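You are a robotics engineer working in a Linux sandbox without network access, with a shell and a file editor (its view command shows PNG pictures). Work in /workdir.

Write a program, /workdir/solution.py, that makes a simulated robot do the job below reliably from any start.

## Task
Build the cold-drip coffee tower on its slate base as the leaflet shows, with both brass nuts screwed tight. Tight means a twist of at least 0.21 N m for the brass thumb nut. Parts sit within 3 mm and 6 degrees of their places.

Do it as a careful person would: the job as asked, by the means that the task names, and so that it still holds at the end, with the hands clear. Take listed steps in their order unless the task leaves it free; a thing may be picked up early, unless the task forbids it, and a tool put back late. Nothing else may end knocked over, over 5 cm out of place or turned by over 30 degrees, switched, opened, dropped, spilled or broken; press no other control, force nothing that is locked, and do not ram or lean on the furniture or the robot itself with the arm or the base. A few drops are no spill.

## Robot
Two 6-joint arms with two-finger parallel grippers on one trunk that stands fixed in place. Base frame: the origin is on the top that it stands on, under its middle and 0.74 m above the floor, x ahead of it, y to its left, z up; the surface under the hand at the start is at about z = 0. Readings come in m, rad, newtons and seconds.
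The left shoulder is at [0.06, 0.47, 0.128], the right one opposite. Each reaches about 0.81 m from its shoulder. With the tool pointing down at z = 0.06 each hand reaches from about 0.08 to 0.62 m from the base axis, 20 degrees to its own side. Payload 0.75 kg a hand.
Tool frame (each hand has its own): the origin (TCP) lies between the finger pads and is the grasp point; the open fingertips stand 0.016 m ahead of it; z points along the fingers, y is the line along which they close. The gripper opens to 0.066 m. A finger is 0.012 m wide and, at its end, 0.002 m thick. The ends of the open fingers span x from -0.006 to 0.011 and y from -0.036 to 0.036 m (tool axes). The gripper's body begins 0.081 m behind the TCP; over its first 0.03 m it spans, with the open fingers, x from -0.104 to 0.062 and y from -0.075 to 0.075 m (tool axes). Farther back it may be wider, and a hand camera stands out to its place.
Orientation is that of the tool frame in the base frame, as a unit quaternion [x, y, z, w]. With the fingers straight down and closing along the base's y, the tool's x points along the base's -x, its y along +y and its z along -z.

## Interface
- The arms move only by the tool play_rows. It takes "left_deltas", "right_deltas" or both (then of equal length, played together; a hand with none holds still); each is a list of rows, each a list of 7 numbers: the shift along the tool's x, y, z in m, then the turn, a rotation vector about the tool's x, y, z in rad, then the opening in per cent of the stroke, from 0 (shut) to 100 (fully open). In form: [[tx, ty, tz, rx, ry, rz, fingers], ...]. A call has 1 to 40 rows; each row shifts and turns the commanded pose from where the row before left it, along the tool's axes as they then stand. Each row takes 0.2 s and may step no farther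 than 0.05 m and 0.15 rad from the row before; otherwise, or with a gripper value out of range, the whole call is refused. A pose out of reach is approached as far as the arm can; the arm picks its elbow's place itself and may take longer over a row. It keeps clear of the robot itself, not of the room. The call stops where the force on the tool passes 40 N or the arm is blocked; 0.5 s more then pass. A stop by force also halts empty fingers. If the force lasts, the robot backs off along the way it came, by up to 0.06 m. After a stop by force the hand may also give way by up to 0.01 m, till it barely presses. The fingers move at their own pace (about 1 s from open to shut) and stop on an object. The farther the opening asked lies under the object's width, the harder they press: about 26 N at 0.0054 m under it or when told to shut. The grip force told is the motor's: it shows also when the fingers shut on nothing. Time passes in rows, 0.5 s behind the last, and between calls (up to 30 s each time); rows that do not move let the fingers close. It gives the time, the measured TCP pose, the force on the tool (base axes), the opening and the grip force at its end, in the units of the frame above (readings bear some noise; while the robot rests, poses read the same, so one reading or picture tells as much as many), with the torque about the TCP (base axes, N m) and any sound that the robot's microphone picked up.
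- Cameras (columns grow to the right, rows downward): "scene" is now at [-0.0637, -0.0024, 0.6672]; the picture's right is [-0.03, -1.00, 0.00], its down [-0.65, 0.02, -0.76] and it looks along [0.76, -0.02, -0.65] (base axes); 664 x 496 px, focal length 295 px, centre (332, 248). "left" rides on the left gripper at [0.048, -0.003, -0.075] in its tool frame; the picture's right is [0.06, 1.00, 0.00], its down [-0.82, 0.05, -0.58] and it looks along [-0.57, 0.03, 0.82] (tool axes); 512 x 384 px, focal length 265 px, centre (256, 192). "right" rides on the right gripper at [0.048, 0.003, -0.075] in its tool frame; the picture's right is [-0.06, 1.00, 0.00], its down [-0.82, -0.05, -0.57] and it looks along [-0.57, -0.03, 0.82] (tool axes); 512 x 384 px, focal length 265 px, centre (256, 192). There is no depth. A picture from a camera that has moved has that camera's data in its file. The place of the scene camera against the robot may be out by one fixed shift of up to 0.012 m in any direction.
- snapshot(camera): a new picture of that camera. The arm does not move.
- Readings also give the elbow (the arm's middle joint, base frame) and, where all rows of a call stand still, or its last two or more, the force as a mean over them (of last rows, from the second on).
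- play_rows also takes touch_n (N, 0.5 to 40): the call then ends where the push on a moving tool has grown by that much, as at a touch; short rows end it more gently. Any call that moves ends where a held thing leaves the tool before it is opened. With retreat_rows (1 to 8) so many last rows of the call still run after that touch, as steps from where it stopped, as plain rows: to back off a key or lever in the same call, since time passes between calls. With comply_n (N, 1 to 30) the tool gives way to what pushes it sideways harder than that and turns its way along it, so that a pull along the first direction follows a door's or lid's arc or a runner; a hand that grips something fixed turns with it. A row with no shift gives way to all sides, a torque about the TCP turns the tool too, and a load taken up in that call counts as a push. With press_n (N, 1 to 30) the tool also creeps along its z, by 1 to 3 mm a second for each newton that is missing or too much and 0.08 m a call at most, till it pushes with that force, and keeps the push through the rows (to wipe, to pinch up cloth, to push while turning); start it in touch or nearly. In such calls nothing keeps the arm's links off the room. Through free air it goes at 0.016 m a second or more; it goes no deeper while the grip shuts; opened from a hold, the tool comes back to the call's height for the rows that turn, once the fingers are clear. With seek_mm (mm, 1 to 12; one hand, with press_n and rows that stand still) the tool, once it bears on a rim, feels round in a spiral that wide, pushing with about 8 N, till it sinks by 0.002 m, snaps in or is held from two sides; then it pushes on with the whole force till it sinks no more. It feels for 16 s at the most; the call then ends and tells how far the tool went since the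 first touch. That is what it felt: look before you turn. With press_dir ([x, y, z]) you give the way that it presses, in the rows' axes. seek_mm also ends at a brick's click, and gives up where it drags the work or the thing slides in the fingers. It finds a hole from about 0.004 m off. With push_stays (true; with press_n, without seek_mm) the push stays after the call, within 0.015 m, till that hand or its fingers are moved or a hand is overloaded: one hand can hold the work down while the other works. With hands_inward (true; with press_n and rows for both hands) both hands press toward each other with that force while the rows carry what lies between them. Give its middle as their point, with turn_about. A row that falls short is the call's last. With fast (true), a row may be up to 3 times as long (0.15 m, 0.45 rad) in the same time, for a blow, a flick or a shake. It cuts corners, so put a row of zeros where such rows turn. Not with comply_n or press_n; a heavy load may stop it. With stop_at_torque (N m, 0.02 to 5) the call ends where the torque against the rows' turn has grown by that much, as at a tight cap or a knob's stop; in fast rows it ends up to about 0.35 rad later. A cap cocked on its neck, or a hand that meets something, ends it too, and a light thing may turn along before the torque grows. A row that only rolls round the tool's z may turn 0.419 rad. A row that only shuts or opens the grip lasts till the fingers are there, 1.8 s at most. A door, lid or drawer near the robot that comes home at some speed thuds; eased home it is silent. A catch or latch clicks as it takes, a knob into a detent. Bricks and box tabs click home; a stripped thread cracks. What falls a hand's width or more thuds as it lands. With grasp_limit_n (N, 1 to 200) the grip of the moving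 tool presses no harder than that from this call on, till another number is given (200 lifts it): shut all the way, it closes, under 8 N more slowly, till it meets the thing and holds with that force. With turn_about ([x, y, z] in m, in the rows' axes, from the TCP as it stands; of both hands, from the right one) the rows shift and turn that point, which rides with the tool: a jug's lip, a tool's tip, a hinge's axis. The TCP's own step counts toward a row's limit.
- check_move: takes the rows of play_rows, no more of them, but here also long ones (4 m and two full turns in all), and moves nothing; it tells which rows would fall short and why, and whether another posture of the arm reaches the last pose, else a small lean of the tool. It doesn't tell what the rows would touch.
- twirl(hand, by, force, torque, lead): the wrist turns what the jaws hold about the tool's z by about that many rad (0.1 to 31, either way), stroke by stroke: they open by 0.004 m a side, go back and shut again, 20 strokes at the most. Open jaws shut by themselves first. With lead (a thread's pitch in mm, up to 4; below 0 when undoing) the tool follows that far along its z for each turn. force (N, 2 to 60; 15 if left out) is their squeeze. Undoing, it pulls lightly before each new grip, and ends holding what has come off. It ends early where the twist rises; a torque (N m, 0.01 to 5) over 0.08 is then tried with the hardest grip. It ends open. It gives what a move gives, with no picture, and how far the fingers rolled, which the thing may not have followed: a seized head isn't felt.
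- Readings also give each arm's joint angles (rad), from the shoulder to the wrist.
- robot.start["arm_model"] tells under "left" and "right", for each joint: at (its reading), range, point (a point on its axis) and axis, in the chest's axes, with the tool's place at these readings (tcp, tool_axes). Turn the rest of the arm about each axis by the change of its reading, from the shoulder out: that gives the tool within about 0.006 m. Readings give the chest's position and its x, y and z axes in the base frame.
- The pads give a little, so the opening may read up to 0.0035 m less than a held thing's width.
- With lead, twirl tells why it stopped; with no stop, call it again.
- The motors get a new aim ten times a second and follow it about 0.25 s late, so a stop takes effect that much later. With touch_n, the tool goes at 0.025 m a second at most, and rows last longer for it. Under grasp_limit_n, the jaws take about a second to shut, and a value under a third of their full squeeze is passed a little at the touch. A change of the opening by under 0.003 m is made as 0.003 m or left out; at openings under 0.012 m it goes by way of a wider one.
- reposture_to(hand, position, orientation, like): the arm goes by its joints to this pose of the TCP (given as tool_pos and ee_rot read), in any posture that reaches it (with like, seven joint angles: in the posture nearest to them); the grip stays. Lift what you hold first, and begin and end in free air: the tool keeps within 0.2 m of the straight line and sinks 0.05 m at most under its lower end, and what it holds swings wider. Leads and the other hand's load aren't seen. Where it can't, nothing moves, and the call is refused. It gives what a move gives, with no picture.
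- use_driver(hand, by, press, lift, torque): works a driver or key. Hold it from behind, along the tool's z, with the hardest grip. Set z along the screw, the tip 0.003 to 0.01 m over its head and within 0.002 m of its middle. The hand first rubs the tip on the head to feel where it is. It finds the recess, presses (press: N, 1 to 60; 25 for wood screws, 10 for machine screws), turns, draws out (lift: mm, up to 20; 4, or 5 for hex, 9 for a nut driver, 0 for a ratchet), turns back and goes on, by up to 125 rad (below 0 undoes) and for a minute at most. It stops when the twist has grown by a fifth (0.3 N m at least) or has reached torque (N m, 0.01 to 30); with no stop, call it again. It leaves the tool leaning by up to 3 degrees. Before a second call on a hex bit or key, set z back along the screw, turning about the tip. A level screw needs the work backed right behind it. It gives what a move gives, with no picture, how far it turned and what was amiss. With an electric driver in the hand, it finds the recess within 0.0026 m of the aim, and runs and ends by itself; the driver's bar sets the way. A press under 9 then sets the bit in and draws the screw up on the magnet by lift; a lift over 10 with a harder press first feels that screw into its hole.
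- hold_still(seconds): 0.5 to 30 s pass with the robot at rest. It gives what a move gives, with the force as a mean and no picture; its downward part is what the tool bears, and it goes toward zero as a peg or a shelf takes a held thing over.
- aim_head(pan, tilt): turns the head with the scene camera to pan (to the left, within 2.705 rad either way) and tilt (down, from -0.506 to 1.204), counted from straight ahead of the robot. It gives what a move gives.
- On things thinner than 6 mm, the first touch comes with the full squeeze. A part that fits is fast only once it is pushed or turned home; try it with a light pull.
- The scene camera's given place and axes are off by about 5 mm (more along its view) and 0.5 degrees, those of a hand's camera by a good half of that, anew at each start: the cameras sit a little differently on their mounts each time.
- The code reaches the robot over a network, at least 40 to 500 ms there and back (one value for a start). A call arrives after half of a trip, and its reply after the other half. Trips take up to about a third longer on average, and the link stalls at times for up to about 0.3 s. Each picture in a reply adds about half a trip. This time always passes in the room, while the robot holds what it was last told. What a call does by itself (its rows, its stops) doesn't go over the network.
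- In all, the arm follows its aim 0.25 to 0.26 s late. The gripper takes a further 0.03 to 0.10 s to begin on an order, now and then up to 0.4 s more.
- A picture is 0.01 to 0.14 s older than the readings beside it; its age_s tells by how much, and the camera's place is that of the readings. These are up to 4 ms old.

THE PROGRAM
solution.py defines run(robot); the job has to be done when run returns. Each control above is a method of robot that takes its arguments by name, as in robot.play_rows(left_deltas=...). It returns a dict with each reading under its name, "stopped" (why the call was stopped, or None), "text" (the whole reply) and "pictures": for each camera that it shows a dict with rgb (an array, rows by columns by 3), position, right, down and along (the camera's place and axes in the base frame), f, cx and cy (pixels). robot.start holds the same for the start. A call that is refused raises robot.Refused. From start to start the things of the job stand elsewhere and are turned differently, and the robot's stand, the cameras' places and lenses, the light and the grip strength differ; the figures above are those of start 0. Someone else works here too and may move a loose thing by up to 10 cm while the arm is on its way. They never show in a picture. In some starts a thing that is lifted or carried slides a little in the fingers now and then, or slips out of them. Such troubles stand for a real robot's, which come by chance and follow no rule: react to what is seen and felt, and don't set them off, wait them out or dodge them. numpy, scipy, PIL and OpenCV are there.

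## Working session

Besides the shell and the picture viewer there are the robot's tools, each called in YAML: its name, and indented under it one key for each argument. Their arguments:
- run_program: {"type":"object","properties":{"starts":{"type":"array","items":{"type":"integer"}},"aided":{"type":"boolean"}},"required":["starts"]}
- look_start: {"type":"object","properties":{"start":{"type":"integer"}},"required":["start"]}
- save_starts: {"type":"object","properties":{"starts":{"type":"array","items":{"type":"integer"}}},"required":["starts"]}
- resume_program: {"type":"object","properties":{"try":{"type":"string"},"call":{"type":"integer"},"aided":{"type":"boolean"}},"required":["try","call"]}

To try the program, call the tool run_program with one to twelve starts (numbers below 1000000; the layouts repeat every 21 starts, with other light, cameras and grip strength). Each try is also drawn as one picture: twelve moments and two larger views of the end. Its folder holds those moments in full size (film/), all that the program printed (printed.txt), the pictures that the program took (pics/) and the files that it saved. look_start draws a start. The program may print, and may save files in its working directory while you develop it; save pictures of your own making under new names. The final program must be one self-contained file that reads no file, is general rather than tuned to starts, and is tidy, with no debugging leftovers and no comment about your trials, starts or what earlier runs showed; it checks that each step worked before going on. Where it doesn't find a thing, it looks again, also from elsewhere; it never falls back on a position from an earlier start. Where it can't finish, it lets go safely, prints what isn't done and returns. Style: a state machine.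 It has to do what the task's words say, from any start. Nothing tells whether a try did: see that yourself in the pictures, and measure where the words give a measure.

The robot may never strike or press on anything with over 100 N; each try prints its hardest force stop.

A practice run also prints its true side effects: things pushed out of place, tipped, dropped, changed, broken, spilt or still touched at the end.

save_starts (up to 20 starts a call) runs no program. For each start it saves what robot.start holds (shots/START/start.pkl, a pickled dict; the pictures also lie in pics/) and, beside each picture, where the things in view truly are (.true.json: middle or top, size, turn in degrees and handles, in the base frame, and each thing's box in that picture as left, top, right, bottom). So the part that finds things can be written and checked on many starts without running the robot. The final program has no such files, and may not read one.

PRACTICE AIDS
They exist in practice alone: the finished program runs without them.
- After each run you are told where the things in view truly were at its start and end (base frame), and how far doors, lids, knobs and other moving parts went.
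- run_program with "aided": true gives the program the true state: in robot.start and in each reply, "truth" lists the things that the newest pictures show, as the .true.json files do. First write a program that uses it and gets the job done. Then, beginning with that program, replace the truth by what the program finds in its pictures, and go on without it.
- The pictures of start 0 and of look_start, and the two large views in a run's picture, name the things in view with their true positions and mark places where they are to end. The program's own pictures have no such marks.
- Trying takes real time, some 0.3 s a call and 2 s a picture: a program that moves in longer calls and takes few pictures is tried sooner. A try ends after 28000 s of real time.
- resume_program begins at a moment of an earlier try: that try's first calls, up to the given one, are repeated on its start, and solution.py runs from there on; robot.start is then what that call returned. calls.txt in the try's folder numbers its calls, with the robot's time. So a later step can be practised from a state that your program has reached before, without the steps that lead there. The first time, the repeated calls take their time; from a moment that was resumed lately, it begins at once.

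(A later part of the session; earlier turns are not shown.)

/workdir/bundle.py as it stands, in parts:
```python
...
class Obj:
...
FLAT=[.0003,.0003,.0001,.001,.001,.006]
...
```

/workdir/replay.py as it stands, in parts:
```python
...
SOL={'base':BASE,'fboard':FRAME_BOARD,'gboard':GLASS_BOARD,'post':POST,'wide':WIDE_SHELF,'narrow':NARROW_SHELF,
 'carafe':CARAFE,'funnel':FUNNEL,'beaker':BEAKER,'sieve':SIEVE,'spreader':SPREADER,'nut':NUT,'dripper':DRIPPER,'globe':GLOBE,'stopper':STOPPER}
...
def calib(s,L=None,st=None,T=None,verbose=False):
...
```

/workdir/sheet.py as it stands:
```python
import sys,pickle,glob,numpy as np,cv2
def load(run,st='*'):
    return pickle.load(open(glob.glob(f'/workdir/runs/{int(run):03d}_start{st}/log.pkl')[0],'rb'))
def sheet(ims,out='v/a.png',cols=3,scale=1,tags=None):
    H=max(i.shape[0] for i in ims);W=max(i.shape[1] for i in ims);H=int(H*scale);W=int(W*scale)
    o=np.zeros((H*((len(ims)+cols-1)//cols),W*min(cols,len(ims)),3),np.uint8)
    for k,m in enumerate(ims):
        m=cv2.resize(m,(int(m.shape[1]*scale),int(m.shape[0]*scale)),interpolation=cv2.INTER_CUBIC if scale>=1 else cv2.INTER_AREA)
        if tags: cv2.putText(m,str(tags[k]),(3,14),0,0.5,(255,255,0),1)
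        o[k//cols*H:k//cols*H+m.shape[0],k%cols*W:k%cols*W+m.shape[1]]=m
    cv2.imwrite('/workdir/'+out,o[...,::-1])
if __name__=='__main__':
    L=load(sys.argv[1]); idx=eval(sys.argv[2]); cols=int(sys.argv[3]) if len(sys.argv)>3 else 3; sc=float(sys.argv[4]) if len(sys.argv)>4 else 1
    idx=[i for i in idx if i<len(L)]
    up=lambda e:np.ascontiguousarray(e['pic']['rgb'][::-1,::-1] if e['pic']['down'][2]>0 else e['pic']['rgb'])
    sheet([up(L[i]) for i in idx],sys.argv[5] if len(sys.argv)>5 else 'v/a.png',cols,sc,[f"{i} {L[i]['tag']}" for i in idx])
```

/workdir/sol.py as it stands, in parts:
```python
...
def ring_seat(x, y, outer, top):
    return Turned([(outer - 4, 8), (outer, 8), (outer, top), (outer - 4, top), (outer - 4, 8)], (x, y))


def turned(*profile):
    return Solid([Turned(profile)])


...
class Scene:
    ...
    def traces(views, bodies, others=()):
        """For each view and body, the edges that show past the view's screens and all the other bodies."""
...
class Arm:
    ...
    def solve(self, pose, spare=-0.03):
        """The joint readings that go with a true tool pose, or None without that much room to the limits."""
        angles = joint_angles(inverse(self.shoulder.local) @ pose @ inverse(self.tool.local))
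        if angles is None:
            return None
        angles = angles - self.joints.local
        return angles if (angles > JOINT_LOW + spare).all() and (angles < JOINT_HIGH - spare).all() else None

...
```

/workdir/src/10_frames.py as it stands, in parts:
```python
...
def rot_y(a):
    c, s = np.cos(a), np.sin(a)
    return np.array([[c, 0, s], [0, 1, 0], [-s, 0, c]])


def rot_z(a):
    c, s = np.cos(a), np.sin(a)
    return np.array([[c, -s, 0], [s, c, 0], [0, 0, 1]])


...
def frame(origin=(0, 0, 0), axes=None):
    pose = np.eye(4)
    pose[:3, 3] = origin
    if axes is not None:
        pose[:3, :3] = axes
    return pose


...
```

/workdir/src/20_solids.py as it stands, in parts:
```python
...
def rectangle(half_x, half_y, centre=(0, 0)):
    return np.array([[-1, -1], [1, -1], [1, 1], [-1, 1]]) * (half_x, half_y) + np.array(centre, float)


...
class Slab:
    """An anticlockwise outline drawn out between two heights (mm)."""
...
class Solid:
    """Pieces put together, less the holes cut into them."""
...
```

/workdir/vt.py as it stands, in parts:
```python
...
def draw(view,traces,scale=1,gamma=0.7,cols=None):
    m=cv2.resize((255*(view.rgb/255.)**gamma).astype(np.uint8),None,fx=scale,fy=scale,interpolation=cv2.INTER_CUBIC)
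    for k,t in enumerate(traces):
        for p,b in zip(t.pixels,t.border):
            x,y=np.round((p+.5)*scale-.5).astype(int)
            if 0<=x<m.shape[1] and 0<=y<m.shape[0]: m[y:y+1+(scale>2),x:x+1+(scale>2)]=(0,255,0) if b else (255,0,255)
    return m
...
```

```bash
cd /workdir && sed -i '/^W0=/d' vt.py && export OMP_NUM_THREADS=1; python3 replay.py
```

```text
r F0.94 0.80 d4.3/5.3|r 0.81 d3.3/0.4|r 0.85 d1.0/0.2|l F0.93 0.83 d6.4/4.1|l 0.83 d4.4/0.5|l 0.85 d1.5/0.3|l 0.82 d0.9/0.1|l 0.85 d0.4/0.2|
    [-0.2 -1.1 -0.3  1.2 -0.3 -4.7] [-0.5 -0.3 -0.2  1.2  1.2 -5.2]
r F0.83 0.82 d4.3/3.1|r 0.83 d1.6/0.1|r 0.81 d0.5/0.5|l F0.92 0.77 d2.1/1.7|l 0.85 d3.8/0.2|l 0.85 d3.0/0.4|l 0.83 d1.2/0.3|l 0.81 d0.3/0.1|l 0.83 d0.6/0.2|l 0.83 d0.5/0.2|l 0.70 d0.7/0.2|
    [ 0.9 -0.1 -0.3 -2.7  1.1  1.8] [ 0.6  0.2 -0.4 -2.3  1.1 -1.3]
r F0.95 0.71 d2.5/1.8|r 0.77 d1.7/0.2|r 0.81 d1.3/0.6|l F0.45 0.79 d5.9/3.7|l 0.80 d2.7/0.1|l 0.83 d0.7/0.1|l 0.76 d1.6/0.4|l 0.76 d0.8/0.3|l 0.71 d0.8/0.2|l 0.69 d1.0/0.1|
    [ 0.9  0.1 -0.  -2.4 -0.1 -1.5] [-0.5 -0.   0.   1.5  0.3  0.3]
r F0.94 0.82 d2.4/2.1|r 0.81 d0.3/0.3|r 0.84 d1.5/0.2|l F0.96 0.82 d5.6/3.6|l 0.85 d6.0/0.4|l 0.86 d1.9/0.3|l 0.82 d1.0/0.4|l 0.84 d0.6/0.0|l 0.76 d0.3/0.0|l 0.78 d0.6/0.2|
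    [ 1.4 -0.3 -0.4 -4.2 -0.6  0.7] [-0.3  0.1 -0.5  0.5  1.3 -1.8]
r F0.91 0.84 d2.4/2.4|r 0.83 d3.1/0.2|r 0.83 d0.7/0.1|l F0.93 0.84 d5.4/3.1|l 0.85 d6.6/0.4|l 0.84 d0.8/0.3|l 0.85 d1.3/0.2|l 0.86 d0.5/0.1|l 0.84 d0.9/0.2|l 0.90 d0.6/0.0|
    [ 0.3 -0.5 -0.  -1.   2.1  3.3] [ 0.5  0.3 -0.3 -1.8 -0.3 -1.1]
r F0.93 0.81 d7.9/7.1|r 0.83 d3.9/0.2|r 0.85 d1.7/0.1|l F0.94 0.61 d9.1/3.3|l 0.70 d8.4/0.8|l 0.82 d5.4/0.6|l 0.77 d1.8/1.1|l 0.81 d1.2/0.3|l 0.46 d1.1/0.1|
    [-0.6  2.1 -0.8  3.7  0.6  0.7] [ 1.6  0.3 -0.4 -5.1 -0.6  4.8]
r F0.93 0.79 d2.2/2.8|r 0.80 d2.8/0.4|r 0.82 d0.5/0.2|l F0.96 0.82 d4.6/2.6|l 0.87 d3.4/0.3|l 0.87 d2.4/0.1|l 0.83 d1.3/0.3|l 0.85 d0.5/0.1|l 0.81 d1.2/0.1|l 0.78 d0.9/0.3|
    [ 0.9  0.  -0.1 -2.4  1.   0.1] [-0.9 -0.2 -0.2  2.9 -0.4 -1.6]
r F0.95 0.82 d6.6/4.8|r 0.83 d1.8/0.2|r 0.85 d1.7/0.2|l F0.89 0.76 d2.9/3.9|l 0.80 d3.5/0.4|l 0.80 d2.8/0.1|l 0.77 d0.6/0.2|l 0.82 d0.5/0.1|
    [-0.4 -0.5  0.4  1.6  0.5 -4.6] [ 0.5  0.2 -0.5 -2.2  3.8 -2.2]
r F0.94 0.76 d6.7/3.8|r 0.80 d1.3/0.3|r 0.83 d1.5/0.3|l F0.96 0.83 d12.8/4.5|l 0.89 d2.9/0.2|l 0.86 d1.0/0.1|l 0.87 d1.4/0.5|l 0.89 d0.5/0.1|l 0.94 d1.8/0.1|
    [ 1.   0.2  0.1 -2.4  3.2 -0.8] [ 0.4  0.2 -0.6 -1.2  2.5 -2.4]
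r F0.88 0.81 d3.6/2.2|r 0.80 d2.0/0.3|r 0.81 d0.9/0.3|l F0.93 0.72 d11.6/4.4|l 0.80 d3.0/0.1|l 0.76 d1.2/0.3|l 0.77 d0.8/0.5|l 0.77 d0.7/0.1|l 0.82 d0.8/0.0|l 0.82 d0.5/0.1|l 0.74 d1.2/0.1|l 0.69 d0.8/0.0|l 0.66 d1.5/0.4|
    [ 0.4  0.1 -0.2 -1.1  3.6 -1.5] [-0.3  0.1  0.1  0.8  1.2  1.9]
r F0.93 0.82 d4.8/5.4|r 0.81 d3.7/0.4|r 0.85 d1.2/0.2|l F0.97 0.83 d7.8/5.3|l 0.88 d1.8/0.0|l 0.87 d1.6/0.2|l 0.83 d1.1/0.2|l 0.86 d1.0/0.1|l 0.87 d1.3/0.1|l 0.80 d0.9/0.0|l 0.85 d1.3/0.3|l 0.78 d0.8/0.2|l 0.88 d0.2/0.0|l 0.75 d0.5/0.1|
    [ 0.7  0.4  0.1 -2.   1.2 -3.4] [-1.9 -0.  -0.3  5.9 -1.  -0.5]
r F0.91 0.78 d5.6/2.5|r 0.81 d1.6/0.1|r 0.83 d0.5/0.4|l F0.96 0.85 d7.2/2.0|l 0.87 d6.0/0.5|l 0.89 d2.6/0.5|l 0.85 d1.2/0.4|l 0.86 d0.6/0.1|l 0.86 d0.8/0.1|
    [ 0.3 -0.8 -0.2 -0.8 -1.3 -0.6] [ 0.   0.2 -0.4 -0.5  1.   1.8]
2.739616870880127
```

View /workdir/v/a.png

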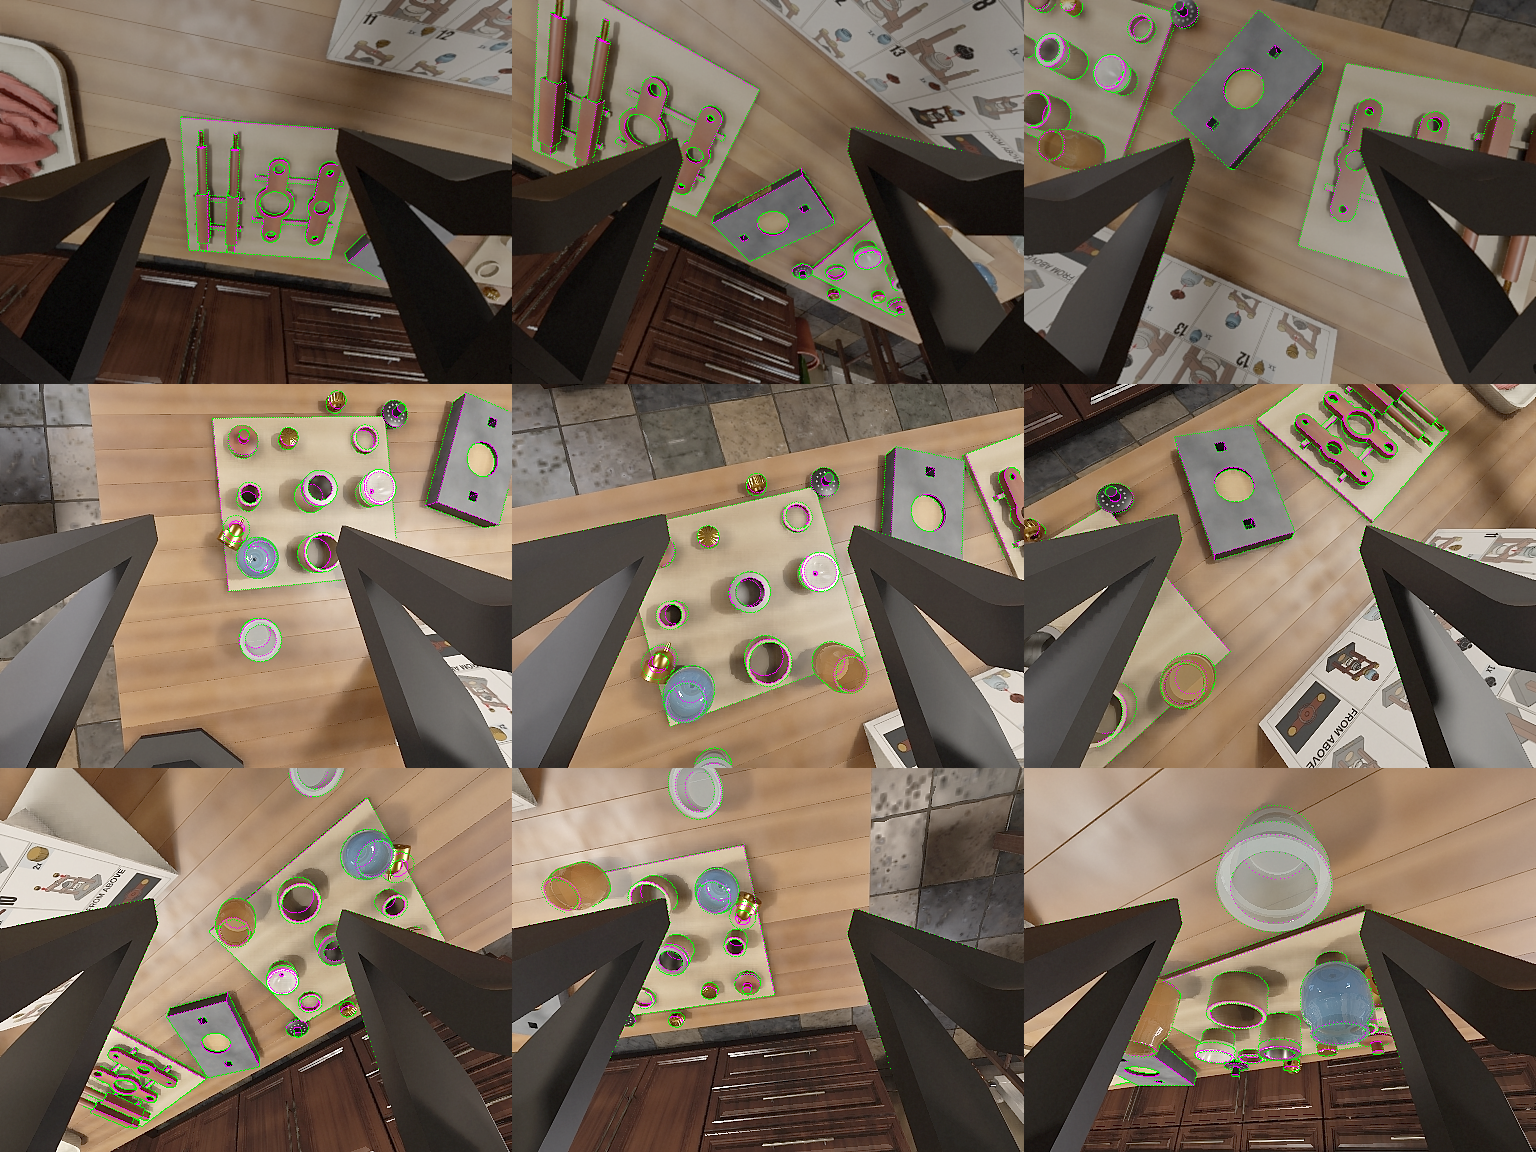

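```bash
cd /workdir && cat > prof.py <<'E'
from replay import *
def tie(profile):
    P=np.round(np.array(profile)/MM,2); vals=[]; idx=np.zeros(P.shape,int)
    for c in (0,1):
        for i in range(len(P)):
            if i and P[i,c]==P[i-1,c]: idx[i,c]=idx[i-1,c]
            else: idx[i,c]=len(vals); vals.append(P[i,c])
    return np.array(vals),idx
ROUND=('stopper','carafe','funnel','beaker','sieve','spreader','nut','dripper','globe')
PAR={};IDX={}
for k in ROUND:
    PAR[k],IDX[k]=tie(SOL[k].pieces[0].profile); shapes.MAKE[k]=lambda *v,k=k:turned(*np.array(v)[IDX[k]])
for k in ('base','fboard','post','wide','narrow'): shapes.MAKE[k]=lambda k=k:SOL[k]; PAR[k]=[]
shapes.MAKE['leaflet']=lambda:LEAFLET; PAR['leaflet']=[]
shapes.MAKE['gboard']=lambda *r:Solid([Slab(rectangle(139.6,129.5),0,8)]+[ring_seat(x,y,*r[2*k:2*k+2]) for k,(x,y) in enumerate([(-98,-5),(0,-5),(98,-5),(0,85),(98,85),(-98,-90),(98,-90)])])
PAR['gboard']=[22,28,25.1,40.8,16.9,37,28.7,40.7,14.1,21.2,21.3,16,22,14.6]
def show():
    for k in ROUND: print(k.upper(),'= turned('+', '.join('(%g, %g)'%tuple(p) for p in np.round(PAR[k][IDX[k]],1))+')')
if __name__=='__main__':
  pics=[]
  for s in (1,2,3,4,5,8,9,11,12,17,18):
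    sc,arms,B,O,V=calib(s); th=[Obj(b.kind,b.pose,FLAT) for b in B]
    for b in O:
        sd=[.0005,.0005,.0003,.002,.002,1e-4]
        if b.kind!='leaflet':
            t=b.t; c=np.array(t['centre'])
            if t['tilt']>0:
                best=None
                for a in range(0,360,10):
                    R=rot_z(a*DEG)@rot_y(t['tilt']*DEG); K=b.solid.corners@R.T
                    for o in (R@b.solid.centre,(K.min(0)+K.max(0))/2):
                        b.local=frame(c-o,R); tr=sc.traces(V[3:],[b]).values(); q=sum(x.support*x.length for x in tr)/(sum(x.length for x in tr)+1)
                        if best is None or q>best[0]: best=q,b.local
                b.local=best[1]; sd=[.002]*3+[.05]*3
                if t['tilt']>10: print(s,b.kind,t['tilt'],'%.2f'%best[0],end='; ')
            else:
                z=t['foot_top_z'][0]; b.local=frame([c[0],c[1],{0.009:.009,0.008:.008}.get(z,z)])
        th.append(Obj(b.kind,b.pose,sd))
    for v in V[2:]:
        p=Obj('cam',v.camera.pose,[.001]*3+[.004]*3); p.view,p.things,p.screens=v,th,v.screens; p.tag=v.e['tag']; v.__dict__.pop('edge_maps',0); pics.append(p)
  solve(pics,PAR,[],(3,2),verbose=False)
  import io,contextlib
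  with contextlib.redirect_stdout(io.StringIO()): solve(pics,PAR,list(ROUND)+['gboard'],(3,2,2,2),psd=.7,verbose=False)
  print();show(); print(PAR['gboard'])
  C=[p for p in pics if p.tag!='survey']
  sheet([np.ascontiguousarray(draw(p.view,p.traces,2)[::-1,::-1][400:720,350:670]) for p in C[:24]],cols=6)
E
export OMP_NUM_THREADS=1; time python3 prof.py
```

```text
2 carafe 12 0.60; 2 nut 90 0.58; 3 globe 90 0.62; 4 dripper 90 0.61; 5 beaker 79 0.50; 5 globe 70 0.66; 8 spreader 26 0.56; 8 globe 70 0.62; 11 carafe 16 0.67; 11 beaker 79 0.51; 11 nut 90 0.62; 12 sieve 17 0.41; 12 dripper 180 0.45; 17 spreader 23 0.67; 17 dripper 90 0.61; 18 nut 88 0.63; 18 dripper 90 0.49; 
STOPPER = turned((14.3, 0.5), (21.7, 4.6), (21.7, 10), (21.9, 10), (21.9, 10), (7.4, 11.7), (7.4, 24.3))
CARAFE = turned((25.9, -0), (27.9, 2), (27.9, 41), (26.2, 48.5), (21.4, 56.4), (21.4, 62.7), (19.8, 62.7), (19.8, 3.8))
FUNNEL = turned((8, 0.1), (17, 12), (17, 17.1), (26.2, 17.1), (26.2, 29.6), (22, 29.6), (2.2, 8))
BEAKER = turned((20, -0.3), (23.4, 5.5), (23.4, 32.9), (28.8, 32.9), (28.8, 45.5), (21.7, 45.5), (21.7, 0.5))
SIEVE = turned((16.8, -0.4), (20.2, 5.1), (20.2, 30.5), (24.8, 30.5), (24.8, 39.7), (17.8, 39.7), (17.8, 3.6))
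SPREADER = turned((14.4, -0.4), (16.5, 2.7), (16.5, 7.8), (21.9, 7.8), (21.9, 10), (7.4, 11.3), (7.4, 24))
NUT = turned((4.7, 10), (4.7, 0), (7.6, 0), (7.6, 6), (14, 6), (14, 16.9), (1, 18.7))
DRIPPER = turned((1.8, 0.1), (3.3, 10.5), (9.3, 12.6), (10.7, 15.3), (12.1, 18), (12.1, 28.3), (17.7, 28.3), (17.7, 43.9), (10.8, 43.9), (10.8, 29.3))
GLOBE = turned((7.3, -0.2), (8.8, 2.1), (8.8, 11.8), (20.3, 14.9), (27, 25.2), (27.6, 34.2), (27.6, 43.1), (26.5, 51.8), (21, 66.5), (21, 68.2), (20.8, 68.2), (20.8, 20.6))
[22.97 25.33 25.01 39.15 16.76 37.15 28.69 41.06 14.   21.05 21.3  16.35 21.86 17.02]
real	1m34.859s
user	1m34.693s
sys	0m1.192s
```

View /workdir/v/a.png

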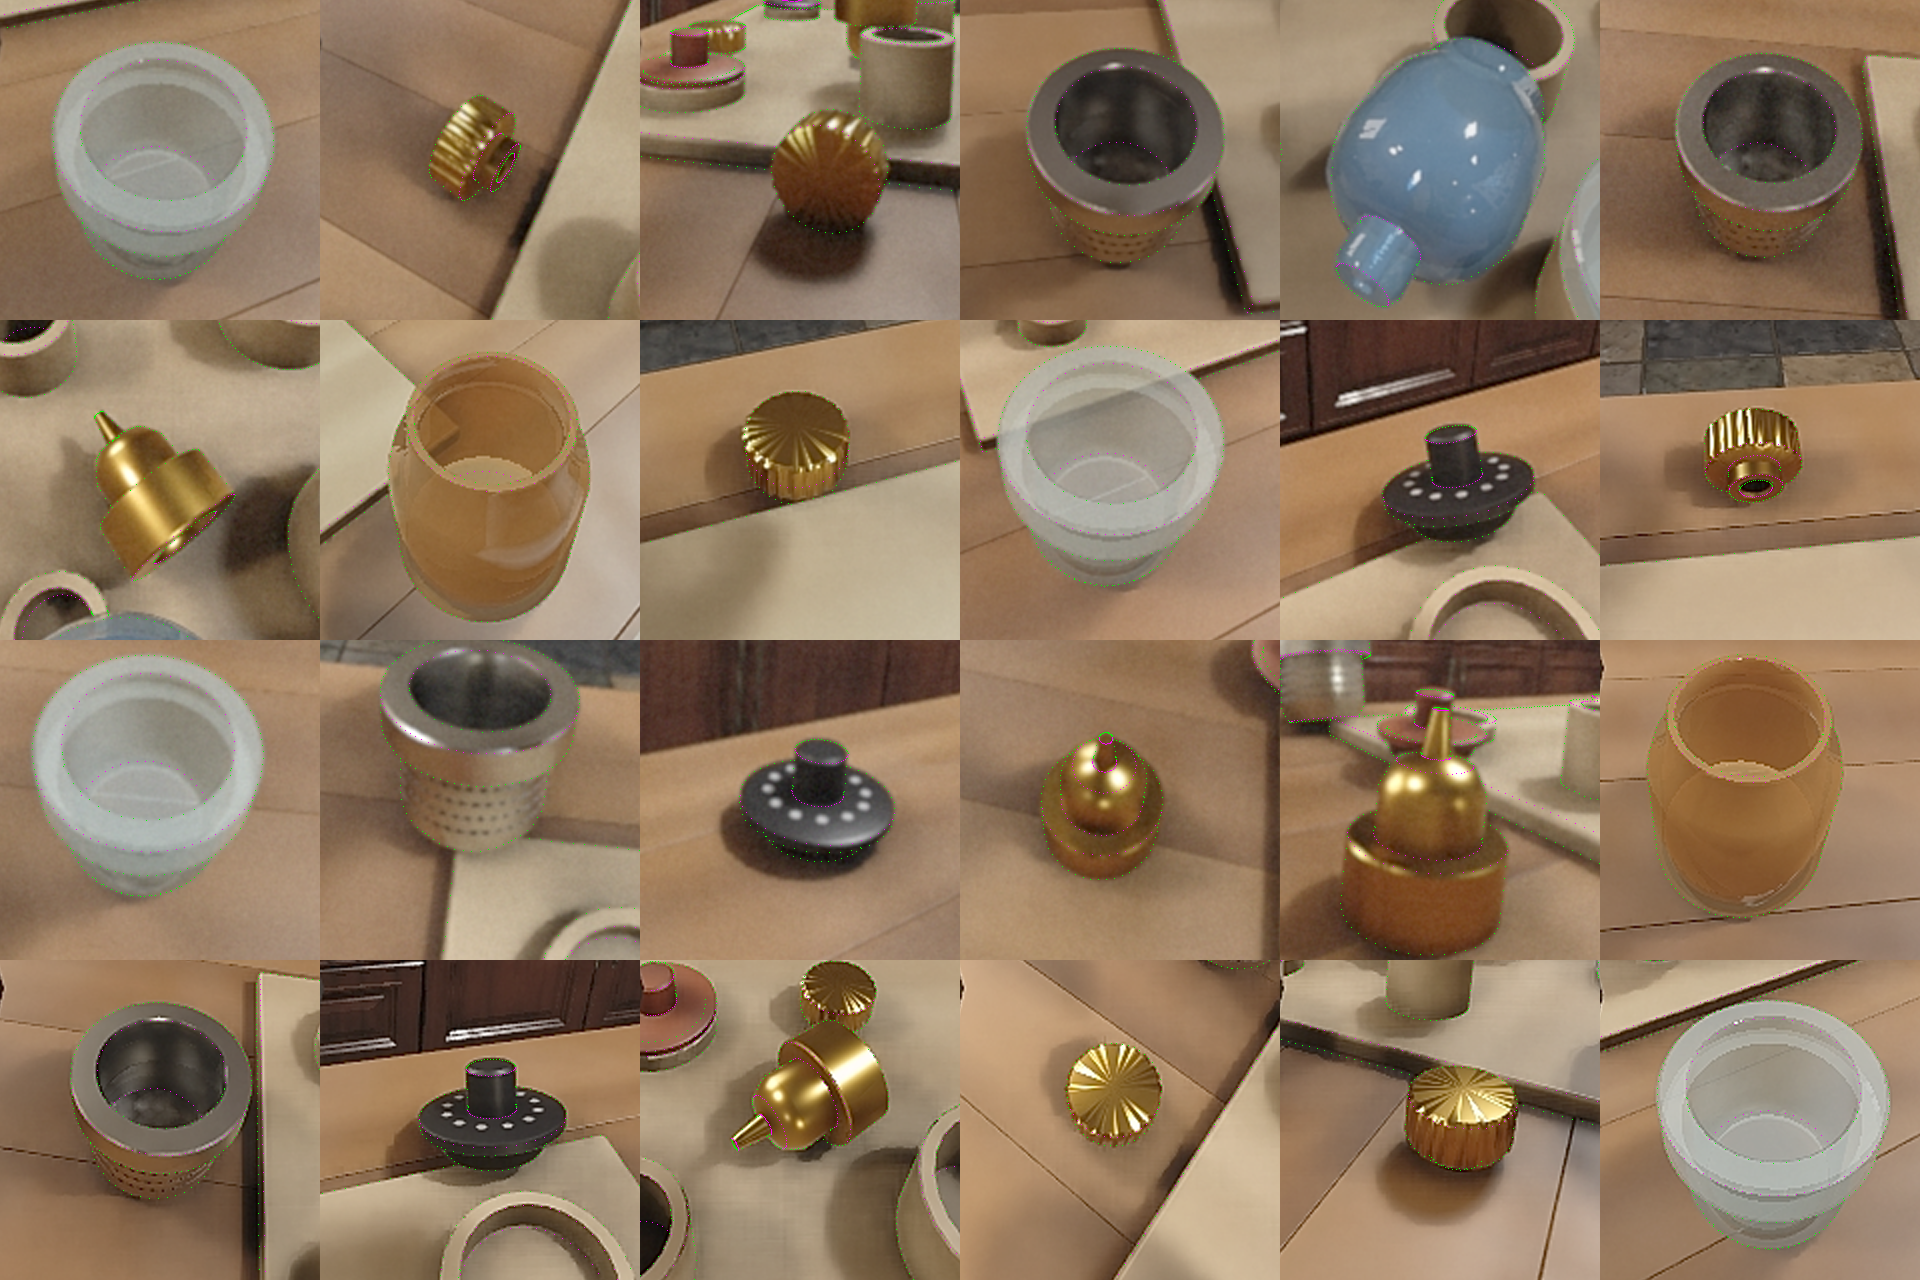

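```bash
cd /workdir && ls && wc -l src/*.py && cat build.py
```

```text
__pycache__
am.py
b1.pkl
b1.py
b1c.pkl
b2.pkl
b2.py
build.py
bundle.py
camerr.pkl
camerr.py
dev.py
fingercal.py
kin.py
mounts.pkl
pics
prof.py
replay.py
runs
shapes.py
sheet.py
shots
sol.py
solution.py
src
start0
t1.py
tab.py
v
vt.py
  106 src/10_frames.py
   46 src/15_kinematics.py
  175 src/20_solids.py
   62 src/25_things.py
  131 src/30_fitting.py
  197 src/35_scene.py
  107 src/40_arm.py
  824 total
import glob,sys
src=''.join(open(f).read() for f in sorted(glob.glob('/workdir/src/*.py')))
open('/workdir/sol.py','w').write(src)
if 'final' in sys.argv: open('/workdir/solution.py','w').write(src)
```

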